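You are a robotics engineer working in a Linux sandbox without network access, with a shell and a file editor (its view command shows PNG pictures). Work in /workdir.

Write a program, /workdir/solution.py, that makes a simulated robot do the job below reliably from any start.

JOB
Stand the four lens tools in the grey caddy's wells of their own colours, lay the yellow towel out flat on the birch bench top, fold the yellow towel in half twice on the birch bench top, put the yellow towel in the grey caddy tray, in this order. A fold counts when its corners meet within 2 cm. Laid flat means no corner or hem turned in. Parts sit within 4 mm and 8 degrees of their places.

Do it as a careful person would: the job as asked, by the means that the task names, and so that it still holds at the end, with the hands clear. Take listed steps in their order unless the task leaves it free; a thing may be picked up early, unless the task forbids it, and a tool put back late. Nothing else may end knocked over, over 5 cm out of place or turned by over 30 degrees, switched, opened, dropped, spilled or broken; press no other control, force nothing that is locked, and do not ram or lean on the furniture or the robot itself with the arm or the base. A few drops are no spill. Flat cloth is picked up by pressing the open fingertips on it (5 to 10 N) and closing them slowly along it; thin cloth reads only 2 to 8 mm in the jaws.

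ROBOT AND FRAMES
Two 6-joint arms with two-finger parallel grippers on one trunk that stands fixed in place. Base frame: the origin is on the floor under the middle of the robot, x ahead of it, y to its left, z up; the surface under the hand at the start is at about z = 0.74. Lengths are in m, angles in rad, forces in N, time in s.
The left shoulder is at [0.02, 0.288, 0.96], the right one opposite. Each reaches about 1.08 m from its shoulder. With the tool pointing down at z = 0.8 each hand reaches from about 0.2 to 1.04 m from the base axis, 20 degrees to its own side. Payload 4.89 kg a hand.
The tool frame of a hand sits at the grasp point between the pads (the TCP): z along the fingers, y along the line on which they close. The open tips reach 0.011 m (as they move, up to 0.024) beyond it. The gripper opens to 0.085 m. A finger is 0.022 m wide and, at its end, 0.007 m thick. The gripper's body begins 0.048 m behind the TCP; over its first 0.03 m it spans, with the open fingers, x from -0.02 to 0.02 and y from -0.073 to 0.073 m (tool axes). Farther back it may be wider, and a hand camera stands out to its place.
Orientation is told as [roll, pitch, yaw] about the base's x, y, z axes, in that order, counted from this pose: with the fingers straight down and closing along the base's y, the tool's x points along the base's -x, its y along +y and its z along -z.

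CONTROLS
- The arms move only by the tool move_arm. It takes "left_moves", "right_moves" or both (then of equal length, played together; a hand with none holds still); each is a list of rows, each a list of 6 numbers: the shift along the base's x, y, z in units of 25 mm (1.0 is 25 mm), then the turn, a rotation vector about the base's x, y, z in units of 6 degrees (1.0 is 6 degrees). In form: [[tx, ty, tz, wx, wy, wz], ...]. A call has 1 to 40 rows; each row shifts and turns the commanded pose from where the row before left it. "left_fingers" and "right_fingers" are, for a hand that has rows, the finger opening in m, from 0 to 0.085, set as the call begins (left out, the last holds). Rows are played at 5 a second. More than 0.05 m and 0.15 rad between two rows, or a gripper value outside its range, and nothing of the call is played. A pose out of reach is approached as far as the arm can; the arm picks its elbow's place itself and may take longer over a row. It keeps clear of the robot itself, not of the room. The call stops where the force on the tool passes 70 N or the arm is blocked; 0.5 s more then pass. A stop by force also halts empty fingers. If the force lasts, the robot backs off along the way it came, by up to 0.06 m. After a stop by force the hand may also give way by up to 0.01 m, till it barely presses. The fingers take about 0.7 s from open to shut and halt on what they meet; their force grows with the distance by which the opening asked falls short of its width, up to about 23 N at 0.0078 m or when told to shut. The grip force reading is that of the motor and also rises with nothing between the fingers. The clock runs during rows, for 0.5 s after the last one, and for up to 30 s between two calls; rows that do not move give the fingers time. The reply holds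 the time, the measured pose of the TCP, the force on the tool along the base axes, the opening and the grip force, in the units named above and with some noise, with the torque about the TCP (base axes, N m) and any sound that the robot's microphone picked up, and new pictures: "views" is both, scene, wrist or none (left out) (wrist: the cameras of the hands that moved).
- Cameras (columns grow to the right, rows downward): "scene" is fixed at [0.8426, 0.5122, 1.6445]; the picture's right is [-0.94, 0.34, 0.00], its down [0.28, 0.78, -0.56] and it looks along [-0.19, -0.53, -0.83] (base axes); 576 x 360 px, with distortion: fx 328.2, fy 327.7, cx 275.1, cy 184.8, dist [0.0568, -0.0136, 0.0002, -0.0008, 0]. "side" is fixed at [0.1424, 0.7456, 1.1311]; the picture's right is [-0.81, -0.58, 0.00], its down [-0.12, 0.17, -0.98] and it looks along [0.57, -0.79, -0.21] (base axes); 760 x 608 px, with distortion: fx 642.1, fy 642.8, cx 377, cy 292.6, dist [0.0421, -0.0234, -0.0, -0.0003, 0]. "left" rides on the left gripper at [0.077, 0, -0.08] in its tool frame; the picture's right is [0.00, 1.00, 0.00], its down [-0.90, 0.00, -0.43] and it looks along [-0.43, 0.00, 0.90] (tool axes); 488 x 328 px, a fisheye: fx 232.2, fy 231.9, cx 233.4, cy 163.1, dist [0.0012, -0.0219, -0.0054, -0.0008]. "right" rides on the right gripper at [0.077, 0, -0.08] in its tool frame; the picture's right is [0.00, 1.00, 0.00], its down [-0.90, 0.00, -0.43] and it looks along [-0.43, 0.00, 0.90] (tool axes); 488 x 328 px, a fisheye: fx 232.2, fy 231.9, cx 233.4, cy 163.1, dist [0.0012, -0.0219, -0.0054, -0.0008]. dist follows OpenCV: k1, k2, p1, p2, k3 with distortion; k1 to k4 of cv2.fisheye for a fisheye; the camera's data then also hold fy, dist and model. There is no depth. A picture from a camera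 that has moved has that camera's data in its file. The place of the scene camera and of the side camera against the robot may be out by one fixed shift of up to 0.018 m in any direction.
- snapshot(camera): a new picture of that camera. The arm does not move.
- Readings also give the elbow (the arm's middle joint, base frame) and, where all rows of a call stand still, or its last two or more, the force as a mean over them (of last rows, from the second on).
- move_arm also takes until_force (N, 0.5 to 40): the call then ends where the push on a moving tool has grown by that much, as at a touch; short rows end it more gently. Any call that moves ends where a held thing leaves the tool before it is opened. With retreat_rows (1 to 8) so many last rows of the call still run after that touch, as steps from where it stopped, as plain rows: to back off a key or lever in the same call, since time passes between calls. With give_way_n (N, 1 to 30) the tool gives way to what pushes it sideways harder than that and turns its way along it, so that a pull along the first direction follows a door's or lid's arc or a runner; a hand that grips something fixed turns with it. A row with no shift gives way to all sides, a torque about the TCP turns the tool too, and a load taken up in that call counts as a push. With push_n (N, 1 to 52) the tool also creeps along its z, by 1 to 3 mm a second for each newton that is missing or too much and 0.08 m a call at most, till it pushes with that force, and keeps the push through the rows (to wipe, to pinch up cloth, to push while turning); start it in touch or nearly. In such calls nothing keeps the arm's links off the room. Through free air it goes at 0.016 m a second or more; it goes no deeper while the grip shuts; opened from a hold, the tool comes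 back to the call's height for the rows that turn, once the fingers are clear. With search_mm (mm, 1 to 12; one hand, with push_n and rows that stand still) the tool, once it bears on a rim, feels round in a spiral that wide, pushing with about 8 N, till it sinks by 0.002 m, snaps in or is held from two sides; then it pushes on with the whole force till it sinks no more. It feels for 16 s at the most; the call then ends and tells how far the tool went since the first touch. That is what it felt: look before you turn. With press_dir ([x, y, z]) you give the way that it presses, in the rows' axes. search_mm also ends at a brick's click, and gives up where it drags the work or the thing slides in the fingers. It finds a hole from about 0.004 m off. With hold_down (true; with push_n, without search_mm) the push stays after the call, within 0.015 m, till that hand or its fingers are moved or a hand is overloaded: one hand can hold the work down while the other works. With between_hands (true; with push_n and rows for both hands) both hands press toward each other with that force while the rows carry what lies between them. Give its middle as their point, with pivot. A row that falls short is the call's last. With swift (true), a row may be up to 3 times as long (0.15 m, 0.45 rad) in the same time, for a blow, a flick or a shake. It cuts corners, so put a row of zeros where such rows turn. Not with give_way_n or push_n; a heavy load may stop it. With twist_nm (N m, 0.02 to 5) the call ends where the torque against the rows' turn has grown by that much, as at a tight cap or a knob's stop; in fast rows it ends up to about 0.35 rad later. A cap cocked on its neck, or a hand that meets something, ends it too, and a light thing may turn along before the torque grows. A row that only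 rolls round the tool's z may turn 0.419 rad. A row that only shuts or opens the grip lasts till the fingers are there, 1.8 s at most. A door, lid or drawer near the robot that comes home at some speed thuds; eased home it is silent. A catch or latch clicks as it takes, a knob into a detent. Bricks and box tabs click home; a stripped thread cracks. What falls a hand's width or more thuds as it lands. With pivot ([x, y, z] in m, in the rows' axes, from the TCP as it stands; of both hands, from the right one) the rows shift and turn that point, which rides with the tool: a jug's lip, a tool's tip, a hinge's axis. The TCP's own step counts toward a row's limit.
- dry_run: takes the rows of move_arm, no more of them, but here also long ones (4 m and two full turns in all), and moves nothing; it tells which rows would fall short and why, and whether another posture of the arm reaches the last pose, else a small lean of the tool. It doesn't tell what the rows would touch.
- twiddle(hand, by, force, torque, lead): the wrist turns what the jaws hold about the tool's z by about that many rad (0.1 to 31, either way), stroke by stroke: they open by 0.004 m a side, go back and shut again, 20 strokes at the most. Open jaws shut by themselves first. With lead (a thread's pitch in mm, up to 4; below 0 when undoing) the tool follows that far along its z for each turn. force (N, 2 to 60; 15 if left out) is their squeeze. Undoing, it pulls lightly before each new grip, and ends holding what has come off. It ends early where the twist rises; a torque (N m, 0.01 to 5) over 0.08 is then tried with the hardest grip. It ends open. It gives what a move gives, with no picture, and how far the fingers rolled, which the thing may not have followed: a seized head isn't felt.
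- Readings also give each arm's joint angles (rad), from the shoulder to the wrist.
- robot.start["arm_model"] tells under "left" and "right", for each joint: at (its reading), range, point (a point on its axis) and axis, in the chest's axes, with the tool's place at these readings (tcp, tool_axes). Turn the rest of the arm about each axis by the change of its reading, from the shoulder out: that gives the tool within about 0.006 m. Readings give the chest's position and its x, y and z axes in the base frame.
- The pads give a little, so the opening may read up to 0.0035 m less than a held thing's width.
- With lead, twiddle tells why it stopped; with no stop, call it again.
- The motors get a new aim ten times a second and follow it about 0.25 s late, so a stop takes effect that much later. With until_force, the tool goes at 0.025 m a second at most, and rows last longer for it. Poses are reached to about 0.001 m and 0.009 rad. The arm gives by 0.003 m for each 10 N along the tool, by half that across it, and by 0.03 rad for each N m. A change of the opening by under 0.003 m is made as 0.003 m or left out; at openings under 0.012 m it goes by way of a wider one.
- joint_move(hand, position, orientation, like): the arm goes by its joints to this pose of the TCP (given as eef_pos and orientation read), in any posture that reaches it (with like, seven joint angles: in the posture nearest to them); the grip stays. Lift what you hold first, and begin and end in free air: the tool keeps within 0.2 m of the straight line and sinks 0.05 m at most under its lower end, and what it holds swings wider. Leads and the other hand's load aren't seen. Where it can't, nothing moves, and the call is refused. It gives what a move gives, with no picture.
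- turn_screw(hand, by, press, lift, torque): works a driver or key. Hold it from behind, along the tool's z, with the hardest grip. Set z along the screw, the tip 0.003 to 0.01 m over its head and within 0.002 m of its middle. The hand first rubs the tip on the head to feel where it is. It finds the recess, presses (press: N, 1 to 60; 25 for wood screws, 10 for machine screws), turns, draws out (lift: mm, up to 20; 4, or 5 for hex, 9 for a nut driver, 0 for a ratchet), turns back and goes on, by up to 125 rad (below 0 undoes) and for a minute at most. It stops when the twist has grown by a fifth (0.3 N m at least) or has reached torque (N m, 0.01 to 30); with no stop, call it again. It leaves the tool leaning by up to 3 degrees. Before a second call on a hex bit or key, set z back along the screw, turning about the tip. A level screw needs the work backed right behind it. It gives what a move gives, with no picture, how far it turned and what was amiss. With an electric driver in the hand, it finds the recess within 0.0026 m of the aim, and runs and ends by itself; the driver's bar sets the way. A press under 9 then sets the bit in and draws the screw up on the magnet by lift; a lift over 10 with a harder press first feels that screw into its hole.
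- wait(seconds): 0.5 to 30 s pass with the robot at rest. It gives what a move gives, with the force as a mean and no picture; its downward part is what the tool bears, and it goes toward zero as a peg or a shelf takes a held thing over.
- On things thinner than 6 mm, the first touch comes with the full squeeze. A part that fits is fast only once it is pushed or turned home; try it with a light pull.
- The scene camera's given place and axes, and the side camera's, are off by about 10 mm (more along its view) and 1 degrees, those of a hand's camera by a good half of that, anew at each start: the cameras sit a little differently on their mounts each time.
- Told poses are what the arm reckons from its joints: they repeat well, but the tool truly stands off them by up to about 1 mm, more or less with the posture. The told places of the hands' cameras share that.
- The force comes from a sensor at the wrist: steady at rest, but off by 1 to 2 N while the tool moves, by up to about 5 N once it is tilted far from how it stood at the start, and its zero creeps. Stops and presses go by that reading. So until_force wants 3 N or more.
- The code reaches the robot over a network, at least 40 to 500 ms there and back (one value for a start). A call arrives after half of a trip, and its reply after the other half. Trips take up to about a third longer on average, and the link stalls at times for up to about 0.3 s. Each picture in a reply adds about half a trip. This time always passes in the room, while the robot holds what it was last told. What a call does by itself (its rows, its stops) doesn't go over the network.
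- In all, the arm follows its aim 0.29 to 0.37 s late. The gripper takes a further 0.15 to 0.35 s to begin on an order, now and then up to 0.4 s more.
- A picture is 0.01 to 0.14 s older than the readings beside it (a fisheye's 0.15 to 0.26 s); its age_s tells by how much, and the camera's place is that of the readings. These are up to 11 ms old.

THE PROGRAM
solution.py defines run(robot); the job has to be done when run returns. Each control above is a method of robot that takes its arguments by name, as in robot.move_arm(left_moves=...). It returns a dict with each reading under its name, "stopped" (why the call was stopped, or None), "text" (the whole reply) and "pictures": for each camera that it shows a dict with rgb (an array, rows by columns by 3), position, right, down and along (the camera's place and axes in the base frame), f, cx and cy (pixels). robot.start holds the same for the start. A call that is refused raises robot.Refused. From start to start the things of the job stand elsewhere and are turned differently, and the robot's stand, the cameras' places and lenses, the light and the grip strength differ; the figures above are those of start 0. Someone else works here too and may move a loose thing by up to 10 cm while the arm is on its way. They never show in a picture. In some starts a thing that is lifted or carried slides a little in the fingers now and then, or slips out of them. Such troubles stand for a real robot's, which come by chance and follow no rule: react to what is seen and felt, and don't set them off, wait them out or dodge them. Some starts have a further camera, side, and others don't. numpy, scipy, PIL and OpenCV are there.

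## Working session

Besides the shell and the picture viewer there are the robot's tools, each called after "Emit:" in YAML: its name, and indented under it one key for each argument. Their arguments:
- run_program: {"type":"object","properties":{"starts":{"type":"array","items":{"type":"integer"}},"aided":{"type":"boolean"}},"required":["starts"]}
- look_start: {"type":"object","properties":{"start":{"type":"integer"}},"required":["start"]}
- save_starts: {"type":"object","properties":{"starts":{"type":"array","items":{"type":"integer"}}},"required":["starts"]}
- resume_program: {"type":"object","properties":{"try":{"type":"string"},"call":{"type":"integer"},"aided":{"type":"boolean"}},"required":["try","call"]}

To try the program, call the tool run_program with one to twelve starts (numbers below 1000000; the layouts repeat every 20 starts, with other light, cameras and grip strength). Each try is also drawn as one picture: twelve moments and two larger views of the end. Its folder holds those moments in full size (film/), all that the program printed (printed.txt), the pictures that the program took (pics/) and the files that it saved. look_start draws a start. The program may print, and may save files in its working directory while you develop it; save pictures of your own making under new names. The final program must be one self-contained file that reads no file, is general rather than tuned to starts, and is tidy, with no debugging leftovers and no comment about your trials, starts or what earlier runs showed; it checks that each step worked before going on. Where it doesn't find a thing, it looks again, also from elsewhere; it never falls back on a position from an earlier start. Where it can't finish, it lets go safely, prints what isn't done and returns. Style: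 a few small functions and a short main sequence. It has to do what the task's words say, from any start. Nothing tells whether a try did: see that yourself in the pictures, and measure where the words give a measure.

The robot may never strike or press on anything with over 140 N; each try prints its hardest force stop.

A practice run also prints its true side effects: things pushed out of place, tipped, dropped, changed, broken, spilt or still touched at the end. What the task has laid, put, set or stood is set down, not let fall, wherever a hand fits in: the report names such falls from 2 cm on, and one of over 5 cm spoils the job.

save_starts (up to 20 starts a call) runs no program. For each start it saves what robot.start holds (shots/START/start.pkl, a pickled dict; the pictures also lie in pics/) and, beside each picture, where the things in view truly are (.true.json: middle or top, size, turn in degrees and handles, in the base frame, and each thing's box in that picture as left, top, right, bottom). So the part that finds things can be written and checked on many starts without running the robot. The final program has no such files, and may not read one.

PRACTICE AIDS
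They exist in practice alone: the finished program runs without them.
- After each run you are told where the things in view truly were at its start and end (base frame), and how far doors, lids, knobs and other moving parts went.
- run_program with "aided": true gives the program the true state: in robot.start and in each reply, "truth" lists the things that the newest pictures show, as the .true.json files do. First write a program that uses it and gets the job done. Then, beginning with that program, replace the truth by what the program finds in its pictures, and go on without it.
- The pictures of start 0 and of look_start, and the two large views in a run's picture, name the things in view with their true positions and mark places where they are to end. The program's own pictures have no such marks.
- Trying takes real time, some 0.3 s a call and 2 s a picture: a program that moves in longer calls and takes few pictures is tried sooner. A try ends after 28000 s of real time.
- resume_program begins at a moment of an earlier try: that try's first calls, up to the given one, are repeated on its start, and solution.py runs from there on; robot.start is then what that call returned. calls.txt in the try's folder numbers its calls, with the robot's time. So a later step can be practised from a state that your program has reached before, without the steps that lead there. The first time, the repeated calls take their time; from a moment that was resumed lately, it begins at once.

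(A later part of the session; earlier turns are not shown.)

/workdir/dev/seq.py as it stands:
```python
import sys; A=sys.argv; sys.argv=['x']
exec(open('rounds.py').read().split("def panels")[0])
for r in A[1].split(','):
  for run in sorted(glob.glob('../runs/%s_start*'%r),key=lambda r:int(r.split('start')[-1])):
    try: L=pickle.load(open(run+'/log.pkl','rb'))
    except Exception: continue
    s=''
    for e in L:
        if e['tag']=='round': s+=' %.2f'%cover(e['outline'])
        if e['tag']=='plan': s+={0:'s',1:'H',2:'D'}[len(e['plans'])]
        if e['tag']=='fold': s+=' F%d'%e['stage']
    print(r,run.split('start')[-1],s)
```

Emit:
run_program:
  starts: [202,203,204,205,206,207,210,211,212,213,214,215]
  aided: true

```text
start 202: the program ran to its end; ended at 522 s after 212 calls; force stops 0; side effects: none; picture: runs/056_start202/film.png
truly, at the start (base frame, m): blue spray bottle middle [0.581, -0.375, 0.787], turned 29.0 degrees; red blower middle [0.516, -0.244, 0.796], turned 41.0 degrees; green swab tube middle [0.515, -0.105, 0.78], turned -79.0 degrees; orange brush middle [0.496, -0.152, 0.781], turned -84.0 degrees; yellow towel middle [0.654, 0.147, 0.758], its own corners [[0.68, 0.182, 0.741], [0.768, 0.156, 0.756], [0.586, 0.022, 0.741], [0.56, 0.18, 0.741]], 28% lying open; birch bench top top [0.802, 0.3, 0.74], turned -90.0 degrees; grey caddy tray top [0.745, -0.2, 0.744], turned -90.0 degrees; grey caddy middle [0.717, -0.2, 0.753], turned -90.0 degrees
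truly, at the end (base frame, m): blue spray bottle middle [0.604, -0.116, 0.791], turned 29.0 degrees; red blower middle [0.605, -0.175, 0.8], turned 85.0 degrees; green swab tube middle [0.604, -0.236, 0.784], turned -124.0 degrees; orange brush middle [0.604, -0.287, 0.785], turned -81.0 degrees; yellow towel middle [0.749, -0.208, 0.748], its own corners [[0.829, -0.141, 0.747], [0.826, -0.136, 0.75], [0.823, -0.141, 0.745], [0.823, -0.137, 0.746]], 25% lying open; birch bench top top [0.802, 0.3, 0.74], turned -90.0 degrees; grey caddy tray top [0.745, -0.2, 0.744], turned -90.0 degrees; teal t-shirt middle [0.692, 0.513, 0.784], its own corners (two of the hem, then the upper outer ends) [[0.598, 0.505, 0.743], [0.702, 0.531, 0.742], [0.611, 0.383, 0.752], [0.623, 0.572, 0.741]], the middle of its top edge [0.802, 0.481, 0.745], 12% lying open; folded teal t-shirt middle [0.684, 0.796, 0.769], turned -89.0 degrees; grey caddy middle [0.717, -0.2, 0.753], turned -90.0 degrees

start 203: the program ran to its end; ended at 652 s after 266 calls; force stops 0; side effects: none; picture: runs/056_start203/film.png
truly, at the start (base frame, m): blue spray bottle middle [0.567, -0.194, 0.787], turned -32.0 degrees; red blower middle [0.585, -0.023, 0.796], turned 179.0 degrees; green swab tube middle [0.59, -0.264, 0.78], turned 180.0 degrees; orange brush middle [0.575, -0.099, 0.781], turned -94.0 degrees; yellow towel middle [0.667, 0.254, 0.759], its own corners [[0.696, 0.252, 0.741], [0.749, 0.202, 0.744], [0.563, 0.22, 0.741], [0.621, 0.34, 0.741]], 24% lying open; birch bench top top [0.852, 0.35, 0.74], turned -90.0 degrees; grey caddy tray top [0.795, -0.15, 0.744], turned -90.0 degrees; grey caddy middle [0.767, -0.15, 0.753], turned -90.0 degrees
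truly, at the end (base frame, m): blue spray bottle middle [0.654, -0.066, 0.791], turned -33.0 degrees; red blower middle [0.654, -0.126, 0.8], turned 136.0 degrees; green swab tube middle [0.654, -0.186, 0.784], turned 150.0 degrees; orange brush middle [0.655, -0.238, 0.785], turned -94.0 degrees; yellow towel middle [0.582, 0.216, 0.751], its own corners [[0.575, 0.103, 0.78], [0.577, 0.104, 0.782], [0.644, 0.319, 0.749], [0.602, 0.336, 0.745]], 26% lying open; birch bench top top [0.852, 0.35, 0.74], turned -90.0 degrees; grey caddy tray top [0.795, -0.15, 0.744], turned -90.0 degrees; teal t-shirt middle [0.741, 0.563, 0.784], its own corners (two of the hem, then the upper outer ends) [[0.648, 0.555, 0.743], [0.752, 0.581, 0.742], [0.661, 0.433, 0.751], [0.673, 0.622, 0.741]], the middle of its top edge [0.852, 0.531, 0.745], 12% lying open
Not done: the towel (the towel could not be laid flat).

start 204: the program ran to its end; ended at 647 s after 280 calls; force stops 0; side effects: none; picture: runs/056_start204/film.png
truly, at the start (base frame, m): blue spray bottle middle [0.556, -0.333, 0.787], turned -176.0 degrees; red blower middle [0.569, -0.17, 0.796], turned -176.0 degrees; green swab tube middle [0.551, -0.411, 0.78], turned -61.0 degrees; orange brush middle [0.593, -0.272, 0.781], turned -114.0 degrees; yellow towel middle [0.723, 0.033, 0.758], its own corners [[0.747, 0.05, 0.741], [0.834, 0.033, 0.756], [0.656, -0.053, 0.741], [0.617, 0.054, 0.741]], 28% lying open; birch bench top top [0.852, 0.2, 0.74], turned -90.0 degrees; grey caddy tray top [0.795, -0.3, 0.744], turned -90.0 degrees; grey caddy middle [0.767, -0.3, 0.753], turned -90.0 degrees; teal t-shirt middle [0.742, 0.413, 0.784], its own corners (two of the hem,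 then the upper outer ends) [[0.648, 0.405, 0.743], [0.752, 0.431, 0.742], [0.661, 0.284, 0.752], [0.673, 0.472, 0.741]], the middle of its top edge [0.852, 0.381, 0.745], 12% lying open
truly, at the end (base frame, m): blue spray bottle middle [0.654, -0.216, 0.791], turned -176.0 degrees; red blower middle [0.655, -0.276, 0.8], turned 140.0 degrees; green swab tube middle [0.655, -0.336, 0.784], turned -106.0 degrees; orange brush middle [0.655, -0.388, 0.785], turned -114.0 degrees; yellow towel middle [0.684, 0.067, 0.742], its own corners [[0.842, -0.089, 0.741], [0.829, 0.204, 0.741], [0.528, 0.224, 0.749], [0.525, -0.086, 0.741]], 98% lying open; birch bench top top [0.852, 0.2, 0.74], turned -90.0 degrees; grey caddy tray top [0.795, -0.3, 0.744], turned -90.0 degrees; teal t-shirt middle [0.742, 0.412, 0.784], its own corners (two of the hem, then the upper outer ends) [[0.648, 0.405, 0.743], [0.752, 0.431, 0.742], [0.666, 0.275, 0.751], [0.673, 0.472, 0.741]], the middle of its top edge [0.852, 0.381, 0.745], 12% lying open; folded teal t-shirt middle [0.734, 0.696, 0.769], turned -89.0 degrees; grey caddy middle [0.767, -0.3, 0.753], turned -90.0 degrees; folded teal t-shirt middle [0.751, 0.701, 0.749], turned -91.0 degrees
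Not done: the towel (the towel could not be laid flat).

start 205: the program ran to its end; ended at 617 s after 241 calls; force stops 0; side effects: none; picture: runs/056_start205/film.png
truly, at the start (base frame, m): blue spray bottle middle [0.498, -0.359, 0.787], turned -147.0 degrees; red blower middle [0.517, -0.24, 0.796], turned -113.0 degrees; green swab tube middle [0.528, -0.421, 0.78], turned -19.0 degrees; orange brush middle [0.544, -0.307, 0.781], turned -71.0 degrees; yellow towel middle [0.67, 0.032, 0.76], its own corners [[0.704, 0.076, 0.741], [0.78, 0.033, 0.76], [0.614, -0.057, 0.741], [0.579, 0.068, 0.741]], 28% lying open; birch bench top top [0.802, 0.15, 0.74], turned -90.0 degrees; grey caddy tray top [0.745, -0.35, 0.744], turned -90.0 degrees; grey caddy middle [0.717, -0.35, 0.753], turned -90.0 degrees; teal t-shirt middle [0.692, 0.363, 0.784], its own corners (two of the hem, then the upper outer ends) [[0.598, 0.355, 0.743], [0.702, 0.381, 0.742], [0.611, 0.234, 0.752], [0.623, 0.422, 0.741]], the middle of its top edge [0.802, 0.331, 0.745], 12% lying open
truly, at the end (base frame, m): blue spray bottle middle [0.603, -0.266, 0.791], turned -146.0 degrees; red blower middle [0.604, -0.325, 0.8], turned -143.0 degrees; green swab tube middle [0.604, -0.386, 0.784], turned -24.0 degrees; orange brush middle [0.603, -0.437, 0.785], turned -126.0 degrees; yellow towel middle [0.747, -0.359, 0.748], its own corners [[0.827, -0.288, 0.746], [0.825, -0.287, 0.747], [0.821, -0.295, 0.745], [0.821, -0.286, 0.745]], 26% lying open; birch bench top top [0.802, 0.15, 0.74], turned -90.0 degrees; grey caddy tray top [0.745, -0.35, 0.744], turned -90.0 degrees; teal t-shirt middle [0.692, 0.362, 0.784], its own corners (two of the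 hem, then the upper outer ends) [[0.598, 0.355, 0.743], [0.702, 0.381, 0.742], [0.614, 0.228, 0.752], [0.623, 0.422, 0.741]], the middle of its top edge [0.802, 0.331, 0.745], 12% lying open; folded teal t-shirt middle [0.684, 0.646, 0.769], turned -89.0 degrees; folded teal t-shirt middle [0.701, 0.651, 0.749], turned -91.0 degrees; grey caddy middle [0.717, -0.35, 0.753], turned -90.0 degrees

start 206: the program ran to its end; ended at 709 s after 276 calls; force stops 0; side effects: none; picture: runs/056_start206/film.png
truly, at the start (base frame, m): blue spray bottle middle [0.492, -0.369, 0.787], turned 42.0 degrees; red blower middle [0.525, -0.203, 0.796], turned 33.0 degrees; green swab tube middle [0.49, -0.42, 0.78], turned 91.0 degrees; orange brush middle [0.54, -0.318, 0.781], turned -95.0 degrees; yellow towel middle [0.718, 0.05, 0.76], its own corners [[0.724, 0.072, 0.741], [0.812, 0.044, 0.741], [0.651, -0.032, 0.741], [0.612, 0.084, 0.742]], 27% lying open; birch bench top top [0.802, 0.2, 0.74], turned -90.0 degrees; grey caddy tray top [0.745, -0.3, 0.744], turned -90.0 degrees; grey caddy middle [0.717, -0.3, 0.753], turned -90.0 degrees
truly, at the end (base frame, m): blue spray bottle middle [0.605, -0.215, 0.791], turned 42.0 degrees; red blower middle [0.605, -0.275, 0.8], turned -11.0 degrees; green swab tube middle [0.604, -0.335, 0.784], turned 91.0 degrees; orange brush middle [0.605, -0.388, 0.785], turned -96.0 degrees; yellow towel middle [0.752, -0.306, 0.749], its own corners [[0.83, -0.235, 0.748], [0.831, -0.237, 0.747], [0.83, -0.245, 0.745], [0.83, -0.233, 0.75]], 25% lying open; birch bench top top [0.802, 0.2, 0.74], turned -90.0 degrees; grey caddy tray top [0.745, -0.3, 0.744], turned -90.0 degrees; teal t-shirt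 middle [0.692, 0.412, 0.784], its own corners (two of the hem, then the upper outer ends) [[0.598, 0.405, 0.743], [0.702, 0.431, 0.742], [0.617, 0.269, 0.749], [0.623, 0.472, 0.741]], the middle of its top edge [0.802, 0.381, 0.745], 12% lying open; folded teal t-shirt middle [0.684, 0.696, 0.769], turned -89.0 degrees; grey caddy middle [0.717, -0.3, 0.753], turned -90.0 degrees; folded teal t-shirt middle [0.701, 0.701, 0.749], turned -91.0 degrees

start 207: the program ran to its end; ended at 481 s after 204 calls; force stops 0; side effects: none; picture: runs/056_start207/film.png
truly, at the start (base frame, m): blue spray bottle middle [0.64, -0.453, 0.787], turned -164.0 degrees; red blower middle [0.596, -0.245, 0.796], turned -165.0 degrees; green swab tube middle [0.58, -0.427, 0.78], turned 161.0 degrees; orange brush middle [0.636, -0.33, 0.781], turned -130.0 degrees; yellow towel middle [0.738, 0.058, 0.758], its own corners [[0.756, 0.068, 0.741], [0.841, 0.018, 0.758], [0.65, -0.002, 0.741], [0.621, 0.106, 0.741]], 28% lying open; birch bench top top [0.902, 0.15, 0.74], turned -90.0 degrees; grey caddy tray top [0.845, -0.35, 0.744], turned -90.0 degrees; teal t-shirt middle [0.792, 0.363, 0.784], its own corners (two of the hem, then the upper outer ends) [[0.698, 0.355, 0.743], [0.802, 0.381, 0.742], [0.711, 0.234, 0.752], [0.723, 0.422, 0.741]], the middle of its top edge [0.902, 0.331, 0.745], 12% lying open; grey caddy middle [0.817, -0.35, 0.753], turned -90.0 degrees
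truly, at the end (base frame, m): blue spray bottle middle [0.703, -0.266, 0.791], turned -164.0 degrees; red blower middle [0.705, -0.325, 0.8], turned 149.0 degrees; green swab tube middle [0.705, -0.386, 0.784], turned 117.0 degrees; orange brush middle [0.705, -0.437, 0.785], turned -130.0 degrees; yellow towel middle [0.849, -0.356, 0.748], its own corners [[0.921, -0.276, 0.75], [0.921, -0.285, 0.745], [0.919, -0.278, 0.746], [0.922, -0.28, 0.747]], 25% lying open; birch bench top top [0.902, 0.15, 0.74], turned -90.0 degrees; grey caddy tray top [0.845, -0.35, 0.744], turned -90.0 degrees; teal t-shirt middle [0.791, 0.353, 0.779], its own corners (two of the hem, then the upper outer ends) [[0.698, 0.355, 0.743], [0.803, 0.382, 0.742], [0.736, 0.16, 0.746], [0.723, 0.422, 0.741]], the middle of its top edge [0.902, 0.329, 0.744], 14% lying open; folded teal t-shirt middle [0.783, 0.646, 0.769], turned -89.0 degrees; folded teal t-shirt middle [0.8, 0.651, 0.749], turned -91.0 degrees; grey caddy middle [0.817, -0.35, 0.753], turned -90.0 degrees

start 210: the program ran to its end; ended at 408 s after 195 calls; force stops 0; side effects: none; picture: runs/056_start210/film.png
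truly, at the start (base frame, m): blue spray bottle middle [0.482, -0.062, 0.787], turned -42.0 degrees; red blower middle [0.511, -0.243, 0.796], turned -138.0 degrees; green swab tube middle [0.58, -0.303, 0.78], turned 119.0 degrees; orange brush middle [0.521, -0.114, 0.781], turned -93.0 degrees; yellow towel middle [0.641, 0.177, 0.757], its own corners [[0.675, 0.184, 0.741], [0.739, 0.126, 0.746], [0.539, 0.121, 0.741], [0.573, 0.253, 0.741]], 29% lying open; birch bench top top [0.803, 0.35, 0.74], turned -90.0 degrees; grey caddy tray top [0.745, -0.15, 0.744], turned -90.0 degrees; grey caddy middle [0.717, -0.15, 0.753], turned -90.0 degrees; teal t-shirt middle [0.692, 0.563, 0.784], its own corners (two of the hem, then the upper outer ends) [[0.598, 0.555, 0.743], [0.702, 0.581, 0.742], [0.611, 0.434, 0.752], [0.623, 0.622, 0.741]], the middle of its top edge [0.802, 0.531, 0.745], 12% lying open
truly, at the end (base frame, m): blue spray bottle middle [0.605, -0.066, 0.791], turned -41.0 degrees; red blower middle [0.604, -0.126, 0.8], turned 177.0 degrees; green swab tube middle [0.604, -0.187, 0.784], turned 149.0 degrees; orange brush middle [0.604, -0.239, 0.785], turned -63.0 degrees; yellow towel middle [0.753, -0.157, 0.748], its own corners [[0.834, -0.089, 0.751], [0.83, -0.087, 0.745], [0.831, -0.095, 0.745], [0.83, -0.082, 0.751]], 26% lying open; birch bench top top [0.803, 0.35, 0.74], turned -90.0 degrees; grey caddy tray top [0.745, -0.15, 0.744], turned -90.0 degrees; teal t-shirt middle [0.692, 0.563, 0.784], its own corners (two of the hem, then the upper outer ends) [[0.598, 0.555, 0.743], [0.702, 0.581, 0.742], [0.612, 0.432, 0.751], [0.623, 0.622, 0.741]], the middle of its top edge [0.802, 0.531, 0.745], 12% lying open

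start 211: the program ran to its end; ended at 443 s after 198 calls; force stops 0; side effects: none; picture: runs/056_start211/film.png
truly, at the start (base frame, m): blue spray bottle middle [0.567, -0.275, 0.787], turned -147.0 degrees; red blower middle [0.552, -0.123, 0.796], turned -146.0 degrees; green swab tube middle [0.56, -0.367, 0.78], turned 118.0 degrees; orange brush middle [0.576, -0.215, 0.781], turned -69.0 degrees; yellow towel middle [0.66, 0.115, 0.758], its own corners [[0.68, 0.129, 0.741], [0.761, 0.083, 0.744], [0.555, 0.069, 0.741], [0.585, 0.177, 0.742]], 25% lying open; birch bench top top [0.852, 0.25, 0.74], turned -90.0 degrees; grey caddy tray top [0.795, -0.25, 0.744], turned -90.0 degrees; grey caddy middle [0.767, -0.25, 0.753], turned -90.0 degrees; teal t-shirt middle [0.742, 0.463, 0.784], its own corners (two of the hem, then the upper outer ends) [[0.648, 0.455, 0.743], [0.752, 0.481, 0.742], [0.661, 0.334, 0.752], [0.673, 0.522, 0.741]], the middle of its top edge [0.852, 0.431, 0.745], 12% lying open
truly, at the end (base frame, m): blue spray bottle middle [0.654, -0.166, 0.791], turned -147.0 degrees; red blower middle [0.654, -0.225, 0.8], turned -101.0 degrees; green swab tube middle [0.655, -0.285, 0.784], turned 163.0 degrees; orange brush middle [0.654, -0.337, 0.785], turned -76.0 degrees; yellow towel middle [0.794, -0.238, 0.748], its own corners [[0.864, -0.16, 0.746], [0.866, -0.164, 0.753], [0.867, -0.17, 0.745], [0.862, -0.154, 0.745]], 27% lying open; birch bench top top [0.852, 0.25, 0.74], turned -90.0 degrees; grey caddy tray top [0.795, -0.25, 0.744], turned -90.0 degrees; teal t-shirt middle [0.742, 0.463, 0.784], its own corners (two of the hem, then the upper outer ends) [[0.648, 0.455, 0.743],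 [0.752, 0.481, 0.742], [0.665, 0.327, 0.751], [0.673, 0.522, 0.741]], the middle of its top edge [0.852, 0.431, 0.745], 12% lying open; folded teal t-shirt middle [0.733, 0.746, 0.769], turned -89.0 degrees; grey caddy middle [0.767, -0.25, 0.753], turned -90.0 degrees; folded teal t-shirt middle [0.75, 0.751, 0.749], turned -91.0 degrees

start 212: the program ran to its end; ended at 533 s after 220 calls; force stops 0; side effects: none; picture: runs/056_start212/film.png
truly, at the start (base frame, m): blue spray bottle middle [0.636, -0.338, 0.787], turned -2.0 degrees; red blower middle [0.602, -0.072, 0.796], turned -89.0 degrees; green swab tube middle [0.633, -0.249, 0.78], turned -162.0 degrees; orange brush middle [0.624, -0.15, 0.781], turned -59.0 degrees; yellow towel middle [0.742, 0.198, 0.759], its own corners [[0.767, 0.215, 0.741], [0.849, 0.204, 0.758], [0.697, 0.101, 0.741], [0.665, 0.23, 0.742]], 24% lying open; birch bench top top [0.903, 0.3, 0.74], turned -90.0 degrees; grey caddy tray top [0.845, -0.2, 0.744], turned -90.0 degrees; grey caddy middle [0.817, -0.2, 0.753], turned -90.0 degrees; teal t-shirt middle [0.792, 0.513, 0.784], its own corners (two of the hem, then the upper outer ends) [[0.698, 0.505, 0.743], [0.802, 0.531, 0.742], [0.711, 0.384, 0.752], [0.723, 0.572, 0.741]], the middle of its top edge [0.902, 0.481, 0.745], 12% lying open
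truly, at the end (base frame, m): blue spray bottle middle [0.705, -0.117, 0.791], turned 56.0 degrees; red blower middle [0.704, -0.176, 0.8], turned -135.0 degrees; green swab tube middle [0.705, -0.236, 0.784], turned -117.0 degrees; orange brush middle [0.705, -0.289, 0.785], turned -58.0 degrees; yellow towel middle [0.846, -0.208, 0.748], its own corners [[0.919, -0.133, 0.75], [0.916, -0.131, 0.745], [0.92, -0.139, 0.745], [0.918, -0.132, 0.755]], 25% lying open; birch bench top top [0.903, 0.3, 0.74], turned -90.0 degrees; grey caddy tray top [0.845, -0.2, 0.744], turned -90.0 degrees; teal t-shirt middle [0.792, 0.512, 0.784], its own corners (two of the hem, then the upper outer ends) [[0.698, 0.505, 0.743], [0.802, 0.531, 0.742], [0.713, 0.381, 0.752], [0.723, 0.572, 0.741]], the middle of its top edge [0.902, 0.481, 0.745], 12% lying open

start 213: the program ran to its end; ended at 643 s after 265 calls; force stops 0; side effects: none; picture: runs/056_start213/film.png
truly, at the start (base frame, m): blue spray bottle middle [0.558, -0.304, 0.787], turned 125.0 degrees; red blower middle [0.545, 0.036, 0.796], turned 28.0 degrees; green swab tube middle [0.626, -0.359, 0.78], turned -171.0 degrees; orange brush middle [0.547, -0.11, 0.781], turned -105.0 degrees; yellow towel middle [0.677, 0.149, 0.76], its own corners [[0.706, 0.153, 0.741], [0.783, 0.115, 0.749], [0.581, 0.117, 0.741], [0.59, 0.189, 0.741]], 27% lying open; birch bench top top [0.852, 0.3, 0.74], turned -90.0 degrees; grey caddy tray top [0.795, -0.2, 0.744], turned -90.0 degrees; grey caddy middle [0.767, -0.2, 0.753], turned -90.0 degrees; teal t-shirt middle [0.741, 0.513, 0.784], its own corners (two of the hem, then the upper outer ends) [[0.648, 0.505, 0.743], [0.752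, 0.531, 0.742], [0.661, 0.384, 0.752], [0.673, 0.572, 0.741]], the middle of its top edge [0.852, 0.481, 0.745], 12% lying open
truly, at the end (base frame, m): blue spray bottle middle [0.653, -0.115, 0.791], turned 124.0 degrees; red blower middle [0.654, -0.176, 0.8], turned -16.0 degrees; green swab tube middle [0.654, -0.236, 0.784], turned 144.0 degrees; orange brush middle [0.655, -0.288, 0.785], turned -120.0 degrees; yellow towel middle [0.689, 0.173, 0.742], its own corners [[0.846, 0.021, 0.741], [0.841, 0.334, 0.746], [0.528, 0.32, 0.744], [0.536, 0.013, 0.749]], 100% lying open; birch bench top top [0.852, 0.3, 0.74], turned -90.0 degrees; grey caddy tray top [0.795, -0.2, 0.744], turned -90.0 degrees; teal t-shirt middle [0.741, 0.513, 0.784], its own corners (two of the hem, then the upper outer ends) [[0.648, 0.505, 0.743], [0.752, 0.531, 0.742], [0.661, 0.384, 0.752], [0.673, 0.572, 0.741]], the middle of its top edge [0.852, 0.481, 0.745], 12% lying open
Not done: the towel (the towel could not be laid flat).

start 214: the program ran to its end; ended at 504 s after 202 calls; force stops 0; side effects: none; picture: runs/056_start214/film.png
truly, at the start (base frame, m): blue spray bottle middle [0.629, -0.335, 0.787], turned 26.0 degrees; red blower middle [0.588, -0.146, 0.796], turned -107.0 degrees; green swab tube middle [0.638, -0.419, 0.78], turned -53.0 degrees; orange brush middle [0.618, -0.242, 0.781], turned -84.0 degrees; yellow towel middle [0.813, -0.008, 0.758], its own corners [[0.84, 0.01, 0.741], [0.925, -0.009, 0.766], [0.756, -0.093, 0.741], [0.688, 0.023, 0.742]], 31% lying open; birch bench top top [0.902, 0.2, 0.74], turned -90.0 degrees; grey caddy tray top [0.845, -0.3, 0.744], turned -90.0 degrees; grey caddy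 middle [0.817, -0.3, 0.753], turned -90.0 degrees
truly, at the end (base frame, m): blue spray bottle middle [0.704, -0.217, 0.791], turned 27.0 degrees; red blower middle [0.704, -0.277, 0.8], turned -149.0 degrees; green swab tube middle [0.703, -0.336, 0.784], turned -100.0 degrees; orange brush middle [0.703, -0.388, 0.785], turned -84.0 degrees; yellow towel middle [0.846, -0.295, 0.748], its own corners [[0.917, -0.21, 0.746], [0.918, -0.219, 0.75], [0.923, -0.235, 0.745], [0.917, -0.216, 0.745]], 26% lying open; birch bench top top [0.902, 0.2, 0.74], turned -90.0 degrees; grey caddy tray top [0.845, -0.3, 0.744], turned -90.0 degrees; teal t-shirt middle [0.792, 0.413, 0.784], its own corners (two of the hem, then the upper outer ends) [[0.698, 0.405, 0.743], [0.802, 0.431, 0.742], [0.713, 0.28, 0.751], [0.723, 0.472, 0.741]], the middle of its top edge [0.902, 0.381, 0.745], 12% lying open; folded teal t-shirt middle [0.784, 0.696, 0.769], turned -89.0 degrees; folded teal t-shirt middle [0.801, 0.701, 0.749], turned -91.0 degrees; grey caddy middle [0.817, -0.3, 0.753], turned -90.0 degrees

start 215: the program ran to its end; ended at 758 s after 355 calls; force stops 0; side effects: none; picture: runs/056_start215/film.png
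truly, at the start (base frame, m): blue spray bottle middle [0.539, 0.073, 0.787], turned 121.0 degrees; red blower middle [0.566, -0.055, 0.796], turned -99.0 degrees; green swab tube middle [0.547, -0.256, 0.78], turned -64.0 degrees; orange brush middle [0.588, -0.157, 0.781], turned -117.0 degrees; yellow towel middle [0.761, 0.135, 0.757], its own corners [[0.784, 0.139, 0.741], [0.867, 0.099, 0.743], [0.645, 0.084, 0.741], [0.645, 0.186, 0.742]], 29% lying open; birch bench top top [0.852, 0.35, 0.74], turned -90.0 degrees; grey caddy tray top [0.795, -0.15, 0.744], turned -90.0 degrees; teal t-shirt middle [0.742, 0.563, 0.784], its own corners (two of the hem, then the upper outer ends) [[0.648, 0.555, 0.743], [0.752, 0.581, 0.742], [0.661, 0.434, 0.752], [0.673, 0.622, 0.741]], the middle of its top edge [0.852, 0.531, 0.745], 12% lying open; grey caddy middle [0.767, -0.15, 0.753], turned -90.0 degrees
truly, at the end (base frame, m): blue spray bottle middle [0.655, -0.065, 0.791], turned 122.0 degrees; red blower middle [0.653, -0.126, 0.8], turned -144.0 degrees; green swab tube middle [0.654, -0.185, 0.784], turned -19.0 degrees; orange brush middle [0.654, -0.238, 0.785], turned -116.0 degrees; yellow towel middle [0.792, -0.151, 0.748], its own corners [[0.849, -0.062, 0.758], [0.853, -0.074, 0.745], [0.853, -0.065, 0.745], [0.853, -0.064, 0.746]], 25% lying open; birch bench top top [0.852, 0.35, 0.74], turned -90.0 degrees; grey caddy tray top [0.795, -0.15, 0.744], turned -90.0 degrees; teal t-shirt middle [0.742, 0.562, 0.784], its own corners (two of the hem, then the upper outer ends) [[0.648, 0.555, 0.743], [0.752, 0.581, 0.742], [0.665, 0.425, 0.751], [0.673, 0.622, 0.741]], the middle of its top edge [0.852, 0.531, 0.745], 12% lying open
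Not done: the towel (the towel could not be laid flat).
```

```bash
cd /workdir/dev; python3 seq.py 056 | cut -c1-420; python3 tr3.py 056 | cut -c1-200
```

```text
056 202  0.26D 0.56D 0.70D 0.80ss 1.01s 1.02s F1 F2 F2 F3 F3
056 203  0.24D 0.41D 0.83ss 1.01s 1.01s F1 F2 F2 F3 0.26H 0.27D 0.35D 0.20D 0.24D
056 204  0.27D 0.63D 0.72D 0.85ss 1.00s 1.00ss 1.02s F1 F2 F2 F3 0.26H 0.22D 0.25D 0.35D 0.82ss
056 205  0.27D 0.68D 0.73ss 0.74D 0.80ss 1.01s 1.02s F1 F2 F2 F3 F3
056 206  0.27D 0.29D 0.30D 0.36D 0.64D 0.77ss 0.98D 0.94ss 1.00s 1.01s F1 F2 F2 F3 F3
056 207  0.28D 0.53D 0.72D 0.84ss 1.01s 1.01s F1 F2 F2 F3 F3
056 210  0.28D 0.59D 0.84ss 1.02s F1 F2 F2 F3 F3
056 211  0.24D 0.59D 0.63D 0.83ss 1.02s F1 F2 F2 F3 F3
056 212  0.24D 0.59D 0.78ss 1.02s F1 F2 F2 F3 F3
056 213  0.26D 0.65D 0.65D 0.80ss 1.01s 1.01s F1 F2 F2 F3 0.26H 0.20H 0.28D 0.47D 0.96ss
056 214  0.30D 0.50D 0.71D 0.84ss 1.01s F1 F2 F2 F3 F3
056 215  0.28D 0.61D 0.70D 0.80ss 1.00s F1 F2 F2 F3 0.26H 0.32D 0.35D 0.67D 0.62D 0.80ss 1.01s F1 F2 F2 F3
056 202 F1 near[ -1   3] far[ -1  -1] F2 x[  7   8   0   1] y[ -9  -4  -1   1] T[ -5   2   2  -2] g 9 L154 T[ -2   2   3  -2] g 8 L147
056 203 F1 near[ -8  -4] far[ -3  -5] F2 x[ 11  11   0   0] y[ -5  -3  -2   2] T[-31   1  -1   1] g33 L166
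056 204 F1 near[ -7  -8] far[ -1  -9] F2 x[  8  16   1  -2] y[  2   1  -4   4] T[-25  -4  -1   1] g26 L162
056 205 F1 near[  2   3] far[ -5  -4] F2 x[ 13  11   0   1] y[-11  -5  -1   1] T[-10  -2   2  -3] g12 L156 T[ -8   2   1  -1] g 9 L152
056 206 F1 near[ -3   5] far[ -4  -2] F2 x[  8   4  -3   3] y[ -6   1   1  -1] T[-12  -4   2  -2] g15 L159 T[-11  -3   1  -1] g13 L154
056 207 F1 near[  1   2] far[  0  -6] F2 x[  3   9   3  -2] y[ -6  -6   0   0] T[-11  -3   3  -3] g15 L159 T[ -7   0   2  -2] g10 L153
056 210 F1 near[ -1  -2] far[  4  -2] F2 x[  2   2   2  -3] y[ -4  -3  -2   3] T[-12  -3   5  -5] g18 L158 T[-10  -2   3  -4] g14 L155
056 211 F1 near[  0   2] far[ -3  -1] F2 x[  9   7  -1   1] y[ -5  -2  -1   1] T[-14   4  -1   1] g18 L159 T[ -8   8  -2   2] g17 L162
056 212 F1 near[ -2  -1] far[ -4  -2] F2 x[ 13  12  -1   2] y[ -7  -5  -1   1] T[-10   1  -1   1] g10 L158 T[ -7   2   1  -1] g12 L155
056 213 F1 near[ -7   3] far[ -4  -3] F2 x[  5   7  -1   0] y[ -5  -5  -1   1] T[-18  -5   3  -3] g25 L159
056 214 F1 near[  0   0] far[ -2  -2] F2 x[  3   2  -1   1] y[ -6  -1  -2   2] T[-23  -2  -4   4] g27 L162 T[-20  -2  -5   5] g26 L160
056 215 F1 near[ -5  -3] far[  2  -1] F2 x[  2   7   1  -1] y[  1   2  -2   2] T[-20  -8   6  -7] g29 L163
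056 215 F1 near[ -4  -2] far[ -2 -11] F2 x[ 10  14   0   0] y[ -4   0  -2   2] T[-11  -2   1  -1] g18 L163
```

```bash
cd /workdir/dev; cat tw.py; cat tr3.py; grep -A14 'REPORT push' ../runs/056_start203/dbg.txt | sed -n 1,44p | cut -c1-210
```

```text
import sys,re,glob,ast,numpy as np
out=[]
for r in '050,053,054,055'.split(','):
  for run in sorted(glob.glob('../runs/%s_start*'%r),key=lambda r:int(r.split('start')[-1])):
    L=open(run+'/dbg.txt').read().split('\n')
    for j,l in enumerate(L):
        if l.startswith('REPORT tray') and any(x.startswith('REPORT slant') for x in L[max(0,j-45):j]) and not any(x.startswith('REPORT tray') for x in L[max(0,j-12):j]):
            i=max(k for k in range(j) if L[k].startswith('REPORT slant'))
            calls=[x for x in L[i:j] if x.startswith('#')]
            ws=[re.search(r'w(0\.\d+)/(\d+)',c).groups() for c in calls]
            F=[re.search(r'F(\[[^\]]*\])',c).group(1) for c in calls]
            push=[x for x in L[:i] if x.startswith('REPORT push')][-1].split()[2:]
            f2=[x for x in L[:i] if x.startswith('FOLD2')][-1]
            if "('TRUE'" not in l or "('TRUE'" not in f2: continue
            g=ast.literal_eval(l[l.index("('TRUE'"):]); g2=ast.literal_eval(f2[f2.index("('TRUE'"):f2.index(')')+1])
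            out.append((g[1][-1],'%s %s g%2d (F2 %2d top %.3f) slant %s push %s w %s F %s'%(r,run.split('start')[-1],g[1][-1],g2[1][-1],g2[2],L[i].split()[-1],push,' '.join('%4.1f'%(1000*float(w)) for w,_ in ws[4:11]),F[4])))
for _,s in sorted(out): print(s)
import sys; A=sys.argv; sys.argv=['x']
exec(open('rounds.py').read().split("def panels")[0])
for r in A[1].split(','):
  for run in sorted(glob.glob('../runs/%s_start*'%r),key=lambda r:int(r.split('start')[-1])):
    try: L=pickle.load(open(run+'/log.pkl','rb'))
    except Exception: continue
    last=None; s=''; n2=0
    I=lambda a:' '.join('%3d'%x for x in (1000*np.asarray(a)).round())
    for e in L:
        if e['tag']=='pic' and towel(e['st']): last=e
        if e['tag']=='fold' and e['stage']==1:
            c=np.array(towel(last['st'])['own_corners']); o=np.argsort(c[:,0]); near=o[:2][np.argsort(c[o[:2],2])]
            idx=list(near)+[next(j for j in o[2:] if abs(j-i) in (1,3)) for i in near]; n2=0
            if s: print(r,run.split('start')[-1],s); s=''
            c=c[idx]; q=quadrangle(e['outline']); s='F1 near[%s] far[%s]'%(I(c[:2,0]-q[3,0]),I(c[2:,0]-q[0,0]))
        if e['tag']=='fold' and e['stage']==2 and not n2:
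            n2=1; c=np.array(towel(last['st'])['own_corners'])[idx]; s+=' F2 x[%s] y[%s]'%(I(c[:,0]-c[2:,0].mean()),I(c[:,1]-c[2:,1].mean()))
        if e['tag']=='fold' and e['stage']==3 and e['outline'] is not None:
            c=np.array(towel(last['st'])['own_corners'])[idx]
            g=max(round(1000*np.linalg.norm(a-b)) for a,b in itertools.combinations(c,2))
            s+=' T[%s] g%2d L%d'%(I(c[:,1]-c[2:,1].mean()),g,1000*measure(e['outline'])[0][0])
    if s: print(r,run.split('start')[-1],s)
REPORT push 0.0706 0.0223
#159 t=390.1 r=1251 6 L [0.7177, 0.1562, 0.8146] [0, 0, 0] F[0.1, 0.0, 0.3] w0.0699/0 {'left_fingers': 0.07}
#160 t=393.6 r=1256 7 L [0.7178, 0.1564, 0.7572] [0, 0, 0] F[-0.2, 0.2, 1.6] w0.0699/0 {'until_force': 4} stopped in row 7 (left hand): the force on the tool changed by as much as was asked; the commanded pose 
#161 t=396.7 r=1268 11 L [0.6372, 0.1561, 0.7567] [0, 0, 0] F[2.0, 0.1, 3.3] w0.0703/0 {'push_n': 3, 'press_dir': [0, 0, -1]}
#162 t=398.1 r=1274 3 L [0.6469, 0.156, 0.8162] [0, 0, 0] F[-0.2, -0.5, 0.4] w0.0699/0 {}
#163 t=400.4 r=1280 7 L [0.6071, 0.162, 1.006] [0, 12, 0] F[0.2, -0.3, 0.6] w0.0853/0 R [0.4006, -0.2498, 1.0199] [0, 0, 0] F[1.0, -0.4, 0.5] w0.0853/0 {'views': 'wrist', 'left_fingers': 0.085, 'right_fingers':
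      towel [[0.627, 0.233, 0.75], [0.626, 0.232, 0.752], [0.624, 0.235, 0.741], [0.623, 0.237, 0.748]] 0.752 0.25
   clings left 0.0
   clings right 0.0
REPORT push 0.003 -0.0223
#164 t=403.2 r=1284 8 L [0.5001, 0.4797, 1.0096] [0, 0, 0] F[0.0, -0.4, 0.6] w0.0853/0 {}
#165 t=406.5 r=1289 12 R [0.5037, 0.1553, 0.8509] [-16, -15, 94] F[1.9, 0.7, -0.6] w0.0853/0 {'right_fingers': 0.085}
REPORT slant 58
#167 t=408.9 r=1292 6 R [0.4722, 0.1556, 0.7246] [-59, -9, 104] F[2.7, 0.6, -1.1] w0.0853/0 {}
#168 t=411.8 r=1296 5 R [0.5217, 0.1564, 0.7246] [-59, -9, 104] F[2.5, 0.9, -1.4] w0.0853/0 {'until_force': 5}
#169 t=413.2 r=1300 3 R [0.5081, 0.1541, 0.7413] [-59, -8, 104] F[2.7, 0.7, -1.0] w0.0552/0 {'right_fingers': 0.055}
#170 t=414.7 r=1307 3 R [0.497, 0.1526, 0.7542] [-59, -9, 104] F[0.7, 1.0, -1.9] w0.0283/0 {'right_fingers': 0.028}
#171 t=416.6 r=1316 5 R [0.4886, 0.1521, 0.7601] [-59, -8, 104] F[2.5, 0.4, -0.7] w0.0105/26 {'right_fingers': 0.0}
#172 t=418.8 r=1335 6 R [0.4549, 0.1521, 0.8134] [-10, -16, 93] F[1.7, 0.2, -1.1] w0.0036/26 {}
#173 t=421.3 r=1356 8 R [0.6138, 0.1516, 0.8177] [16, -15, 86] F[0.2, 0.8, -1.8] w0.0036/26 {}
#174 t=423.4 r=1373 6 R [0.7185, 0.1299, 0.8167] [16, -16, 56] F[0.3, 0.8, -1.3] w0.0036/26 {}
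#175 t=425.4 r=1390 6 R [0.7926, 0.0524, 0.8213] [21, -15, 10] F[1.0, 1.7, -1.2] w0.0036/25 {}
#176 t=427.5 r=1408 6 R [0.7895, -0.0585, 0.8209] [26, -14, -7] F[1.5, 0.4, -1.2] w0.0036/25 {}
#177 t=429.4 r=1423 5 R [0.7907, -0.1385, 0.8111] [26, -14, -7] F[1.6, 1.4, -0.9] w0.0036/26 {}
```

```bash
cd /workdir/dev; sed -i "s/'050,053,054,055'/sys.argv[1]/" tw.py; python3 tw.py 053,054,055,056 | cut -c1-135 | sed "s/'//g"
```

```text
055 192 g 6 (F2 11 top 0.758) slant 58 push [0.001, -0.0211] w  5.6  4.3  4.3  4.3  4.3  4.3  4.3 F [-6.4, -1.8, 0.6]
055 194 g 6 (F2 13 top 0.758) slant 58 push [0.0014, -0.017] w  4.9  4.3  4.3  4.3  4.3  4.3  4.3 F [1.8, -0.3, -0.2]
054 174 g 7 (F2  8 top 0.757) slant 58 push [0.0029, -0.0206] w  6.8  6.5  6.5  6.5  6.1  6.1  6.1 F [0.6, 0.0, 0.5]
054 178 g 7 (F2 30 top 0.766) slant 38 push [0.0069, -0.0272] w  5.3  4.4  4.4  4.4  4.4  4.4  4.4 F [-1.0, 0.4, 2.1]
055 194 g 7 (F2 17 top 0.759) slant 58 push [0.0003, -0.0195] w  4.9  4.3  4.1  4.1  4.1  4.1  4.1 F [-4.5, 0.4, 0.5]
055 191 g 8 (F2 17 top 0.763) slant 58 push [-0.0, -0.0203] w  4.8  4.5  4.5  4.5  4.5  4.5  4.5 F [0.0, 0.3, -0.4]
055 197 g 8 (F2 21 top 0.760) slant 58 push [-0.0003, -0.0174] w  8.1  5.7  5.1  5.1  5.1  5.1  5.1 F [-0.1, 0.1, -0.5]
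055 190 g 9 (F2 27 top 0.759) slant 46 push [0.0075, -0.0278] w  4.8  4.4  4.4  4.4  4.4  4.4  4.4 F [-0.9, 3.0, 2.4]
055 191 g 9 (F2 15 top 0.759) slant 58 push [-0.0013, -0.0197] w  4.8  3.8  3.8  3.8  3.8  3.8  3.8 F [-6.9, 1.2, -0.5]
055 196 g 9 (F2 20 top 0.758) slant 58 push [0.002, -0.0199] w  5.3  4.8  4.8  4.8  4.8  4.4  4.4 F [-2.0, 3.2, -0.7]
055 200 g 9 (F2  7 top 0.758) slant 58 push [-0.0024, -0.0183] w  5.2  4.4  4.4  4.4  4.4  4.4  4.4 F [-0.3, 1.4, -1.5]
056 202 g 9 (F2 11 top 0.755) slant 42 push [0.0027, -0.0234] w  8.0  7.7  7.7  7.3  7.3  7.3  6.6 F [-0.1, -1.4, 1.7]
054 177 g10 (F2 10 top 0.762) slant 58 push [-0.003, -0.0219] w  4.6  4.2  4.2  4.2  4.2  4.2  4.2 F [0.9, 2.1, 1.4]
055 197 g10 (F2 16 top 0.759) slant 58 push [-0.0001, -0.0194] w  6.7  4.3  4.3  4.3  4.3  4.3  4.3 F [-1.4, -0.1, -0.4]
055 200 g10 (F2 13 top 0.756) slant 58 push [-0.0023, -0.0182] w  5.2  4.4  4.0  4.0  4.0  4.0  4.0 F [-0.3, 1.6, -1.9]
056 212 g10 (F2 14 top 0.758) slant 58 push [-0.0004, -0.0192] w  6.5  6.0  5.5  5.5  5.5  5.5  5.5 F [2.8, -0.6, -3.1]
054 171 g12 (F2  8 top 0.757) slant 58 push [0.0007, -0.0249] w  4.4  4.1  4.1  4.1  4.1  4.1  4.1 F [1.1, 0.9, 0.3]
054 172 g12 (F2 14 top 0.765) slant 58 push [0.0031, -0.0255] w  7.9  3.6  3.6  3.6  3.6  3.6  3.6 F [2.0, -0.2, 2.7]
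054 173 g12 (F2 30 top 0.769) slant 58 push [0.0011, -0.023] w  4.4  4.4  4.4  4.0  4.0  4.0  4.0 F [-1.6, 1.1, -0.7]
054 176 g12 (F2  9 top 0.756) slant 58 push [-0.0013, -0.0184] w  7.6  6.8  6.8  6.8  6.4  6.4  6.4 F [1.0, -0.1, 0.5]
056 205 g12 (F2 13 top 0.754) slant 38 push [0.0041, -0.0255] w  6.9  6.9  6.3  6.3  6.3  6.0  6.0 F [-0.4, -1.1, 4.7]
053 134 g13 (F2  9 top 0.756) slant 58 push [-0.0025, -0.0203] w  6.8  6.4  6.0  6.0  6.0  6.0  6.0 F [-0.9, -0.6, 2.8]
053 141 g15 (F2 11 top 0.755) slant 58 push [-0.0015, -0.0184] w  7.3  6.4  6.4  6.4  5.9  5.9  5.9 F [1.8, -1.0, 0.6]
056 206 g15 (F2 12 top 0.756) slant 38 push [0.0019, -0.0244] w  6.5  6.0  6.0  6.0  6.0  5.7  5.7 F [1.7, -1.2, 3.7]
056 207 g15 (F2 12 top 0.758) slant 58 push [-0.0019, -0.0201] w  6.0  5.6  5.6  5.6  5.6  5.6  5.6 F [0.1, 0.0, 1.8]
053 146 g16 (F2 18 top 0.757) slant 38 push [0.003, -0.0273] w  6.5  6.0  6.0  6.0  5.6  5.6  5.6 F [1.5, 1.3, 2.9]
055 198 g16 (F2 23 top 0.760) slant 35 push [0.0013, -0.0224] w 10.0  6.8  6.4  6.4  6.4  6.4  6.4 F [0.4, -1.1, 2.2]
055 190 g17 (F2 17 top 0.759) slant 42 push [0.0006, -0.022] w  6.3  6.3  6.1  6.1  6.1  6.1  6.1 F [-0.6, 2.9, 3.8]
054 175 g18 (F2  8 top 0.755) slant 58 push [0.002, -0.0188] w  3.2  3.2  3.2  3.2  3.2  3.2  3.2 F [0.4, -0.3, 2.2]
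055 196 g18 (F2 22 top 0.757) slant 58 push [0.0087, -0.0179] w 11.2 10.9 10.4 10.0  5.3  5.3  5.3 F [-0.9, 2.8, 0.0]
056 210 g18 (F2 11 top 0.754) slant 42 push [-0.0001, -0.0213] w  6.8  6.4  6.0  6.0  6.0  6.0  6.0 F [1.4, -0.6, 5.6]
056 211 g18 (F2 10 top 0.754) slant 58 push [0.0015, -0.022] w 10.4  9.6  3.6  3.1  3.1  3.1  3.1 F [0.4, 3.4, 3.1]
056 215 g18 (F2 15 top 0.761) slant 58 push [0.0004, -0.0222] w  9.9  6.1  6.1  5.4  5.4  5.4  5.4 F [-0.8, 1.6, 2.1]
055 199 g21 (F2 15 top 0.759) slant 58 push [0.0039, -0.0256] w  3.6  3.6  3.6  3.6  3.6  3.6  3.6 F [0.6, -0.5, 0.7]
053 167 g22 (F2 11 top 0.755) slant 58 push [0.0019, -0.0212] w 13.2 12.0 12.0 11.5  3.2  3.2  3.2 F [0.4, -0.8, 0.0]
054 179 g24 (F2 15 top 0.756) slant 58 push [-0.002, -0.0219] w 13.2 12.7 12.7 12.7  3.2  3.2  3.2 F [0.6, 0.3, -0.6]
056 213 g25 (F2 10 top 0.754) slant 58 push [0.001, -0.0221] w 12.5 12.8 13.1 12.8  3.2  3.2  3.2 F [0.0, -0.8, 0.1]
053 132 g26 (F2 10 top 0.757) slant 58 push [0.0022, -0.0212] w 14.5 13.6 12.4 12.4 10.9  3.6  3.6 F [-0.1, 0.9, -1.1]
056 204 g26 (F2 18 top 0.761) slant 58 push [0.002, -0.0222] w 13.5 12.5 11.5 10.5  3.2  3.2  3.2 F [4.4, 0.9, 2.1]
055 195 g27 (F2 10 top 0.760) slant 58 push [0.0032, -0.0258] w  4.1  4.1  4.1  4.1  3.5  3.5  3.5 F [-0.3, 1.3, 1.5]
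056 214 g27 (F2 10 top 0.753) slant 58 push [0.0001, -0.0216] w 12.0 10.5  3.5  3.5  3.5  3.5  3.5 F [-0.5, 1.0, -2.0]
053 144 g28 (F2 28 top 0.763) slant 58 push [-0.0004, -0.0232] w  6.7  6.4  6.1  6.1  6.1  6.1  6.1 F [-2.5, 1.4, 4.0]
054 170 g28 (F2 19 top 0.760) slant 46 push [-0.0008, -0.0239] w 13.2  3.6  3.6  3.6  3.6  3.6  3.6 F [1.7, -1.1, -1.2]
055 201 g29 (F2 11 top 0.765) slant 58 push [-0.004, -0.0195] w  4.4  4.4  4.0  4.0  4.0  4.0  4.0 F [0.6, -2.8, -1.0]
056 215 g29 (F2 11 top 0.760) slant 58 push [0.0009, -0.02] w 13.3 13.6 13.6 13.6  6.8  6.8  6.8 F [-0.7, 2.1, 2.5]
056 203 g33 (F2 15 top 0.757) slant 58 push [0.003, -0.0223] w 10.5  3.6  3.6  3.6  3.6  3.6  3.6 F [2.5, 0.4, -0.7]
055 199 g35 (F2  9 top 0.763) slant 58 push [0.0028, -0.0211] w  9.2  9.2  9.2  9.2  8.9  3.2  3.2 F [0.9, 0.0, 1.6]
054 188 g39 (F2  9 top 0.759) slant 58 push [0.0051, -0.0252] w  3.9  3.9  3.9  3.5  3.9  3.9  3.9 F [-0.5, 1.4, 0.3]
053 162 g41 (F2 11 top 0.755) slant 42 push [-0.0047, -0.0152] w  7.2  6.8  6.5  6.1  6.1  5.1  5.1 F [0.1, 0.2, 2.5]
053 157 g56 (F2 12 top 0.758) slant 58 push [-0.0024, -0.0135] w  3.3  3.3  3.3  3.3  3.3  3.3  3.3 F [-0.3, -1.1, 2.4]
```

```bash
cd /workdir/dev; for s in 203 204 211 213 214 215; do echo $s $(grep -B3 -m1 -A0 'REPORT slant 58' ../runs/056_start$s/dbg.txt >/dev/null; awk '/REPORT push/{n++; if(n==1){print prev; exit}} /^#/{prev=$1" "$2" "$3}' ../runs/056_start$s/dbg.txt) $(ls ../runs/056_start$s/pics | grep -c side); done; cat xd.py | head -50; grep -n '^1[56][0-9]' ../runs/056_start203/calls.txt | head -20 | cut -c1-120
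```

```text
203 #158 t=387.7 r=1247 2
204 #181 t=415.3 r=1315 2
211 #166 t=376.6 r=1288 2
213 #170 t=407.2 r=1394 2
214 #170 t=430.3 r=1379 2
215 #168 t=365.8 r=1243 2
def run(robot):
    import pickle
    rig = Rig(robot); res = {}
    park(rig, "left"); park(rig, "right")
    def test(h, poses):
        p, r = rig.pose(h); rows = []
        for q, s in poses:
            rows.append([*((q - p) / 0.025).tolist(), *(Rotation.from_matrix(s @ r.T).as_rotvec(degrees=True) / 6).tolist()]); p, r = q, s
        return robot._r.dry_run(**{h + "_moves": rows})
    first = 0
    for front in (0.41, 0.46):
        for h, ys in (("left", (0.0, 0.1, 0.2)), ("right", (-0.12, -0.02, 0.08, 0.14))):
            for y in ys:
                for slant in (35, 43, 52, 60):
                    for yaw in (0, 20, 40):
                        xy = np.array([front - 0.003, y]); Y = -SIDE[h] * yaw; back = slant / 1000 * direction(Y)
                        st = test(h, [finger_pose(h, xy - back, 0.1, slant, 0.075, Y), finger_pose(h, xy - back, -0.036, slant, 0.075, Y),
                                      finger_pose(h, xy, -0.036, slant, 0.075, Y), finger_pose(h, xy, 0.006, slant, 0, Y)])
                        res[front, h, y, slant, yaw] = st["text"]
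                        if first < 3: dbg(st); first += 1
    pickle.dump(res, open("dry.pkl", "wb"))
150:150 372.0 s move_arm
151:151 373.2 s move_arm
152:152 375.1 s move_arm
153:153 376.4 s move_arm
154:154 378.5 s move_arm
155:155 379.8 s move_arm
156:156 382.2 s move_arm
157:157 385.3 s move_arm
158:158 387.7 s move_arm
159:159 390.1 s move_arm
160:160 393.6 s move_arm
161:161 396.7 s move_arm
162:162 398.1 s move_arm
163:163 400.4 s move_arm
164:164 403.2 s move_arm
165:165 406.5 s move_arm
166:166 406.8 s dry_run
167:167 408.9 s move_arm
168:168 411.8 s move_arm
169:169 413.2 s move_arm
```

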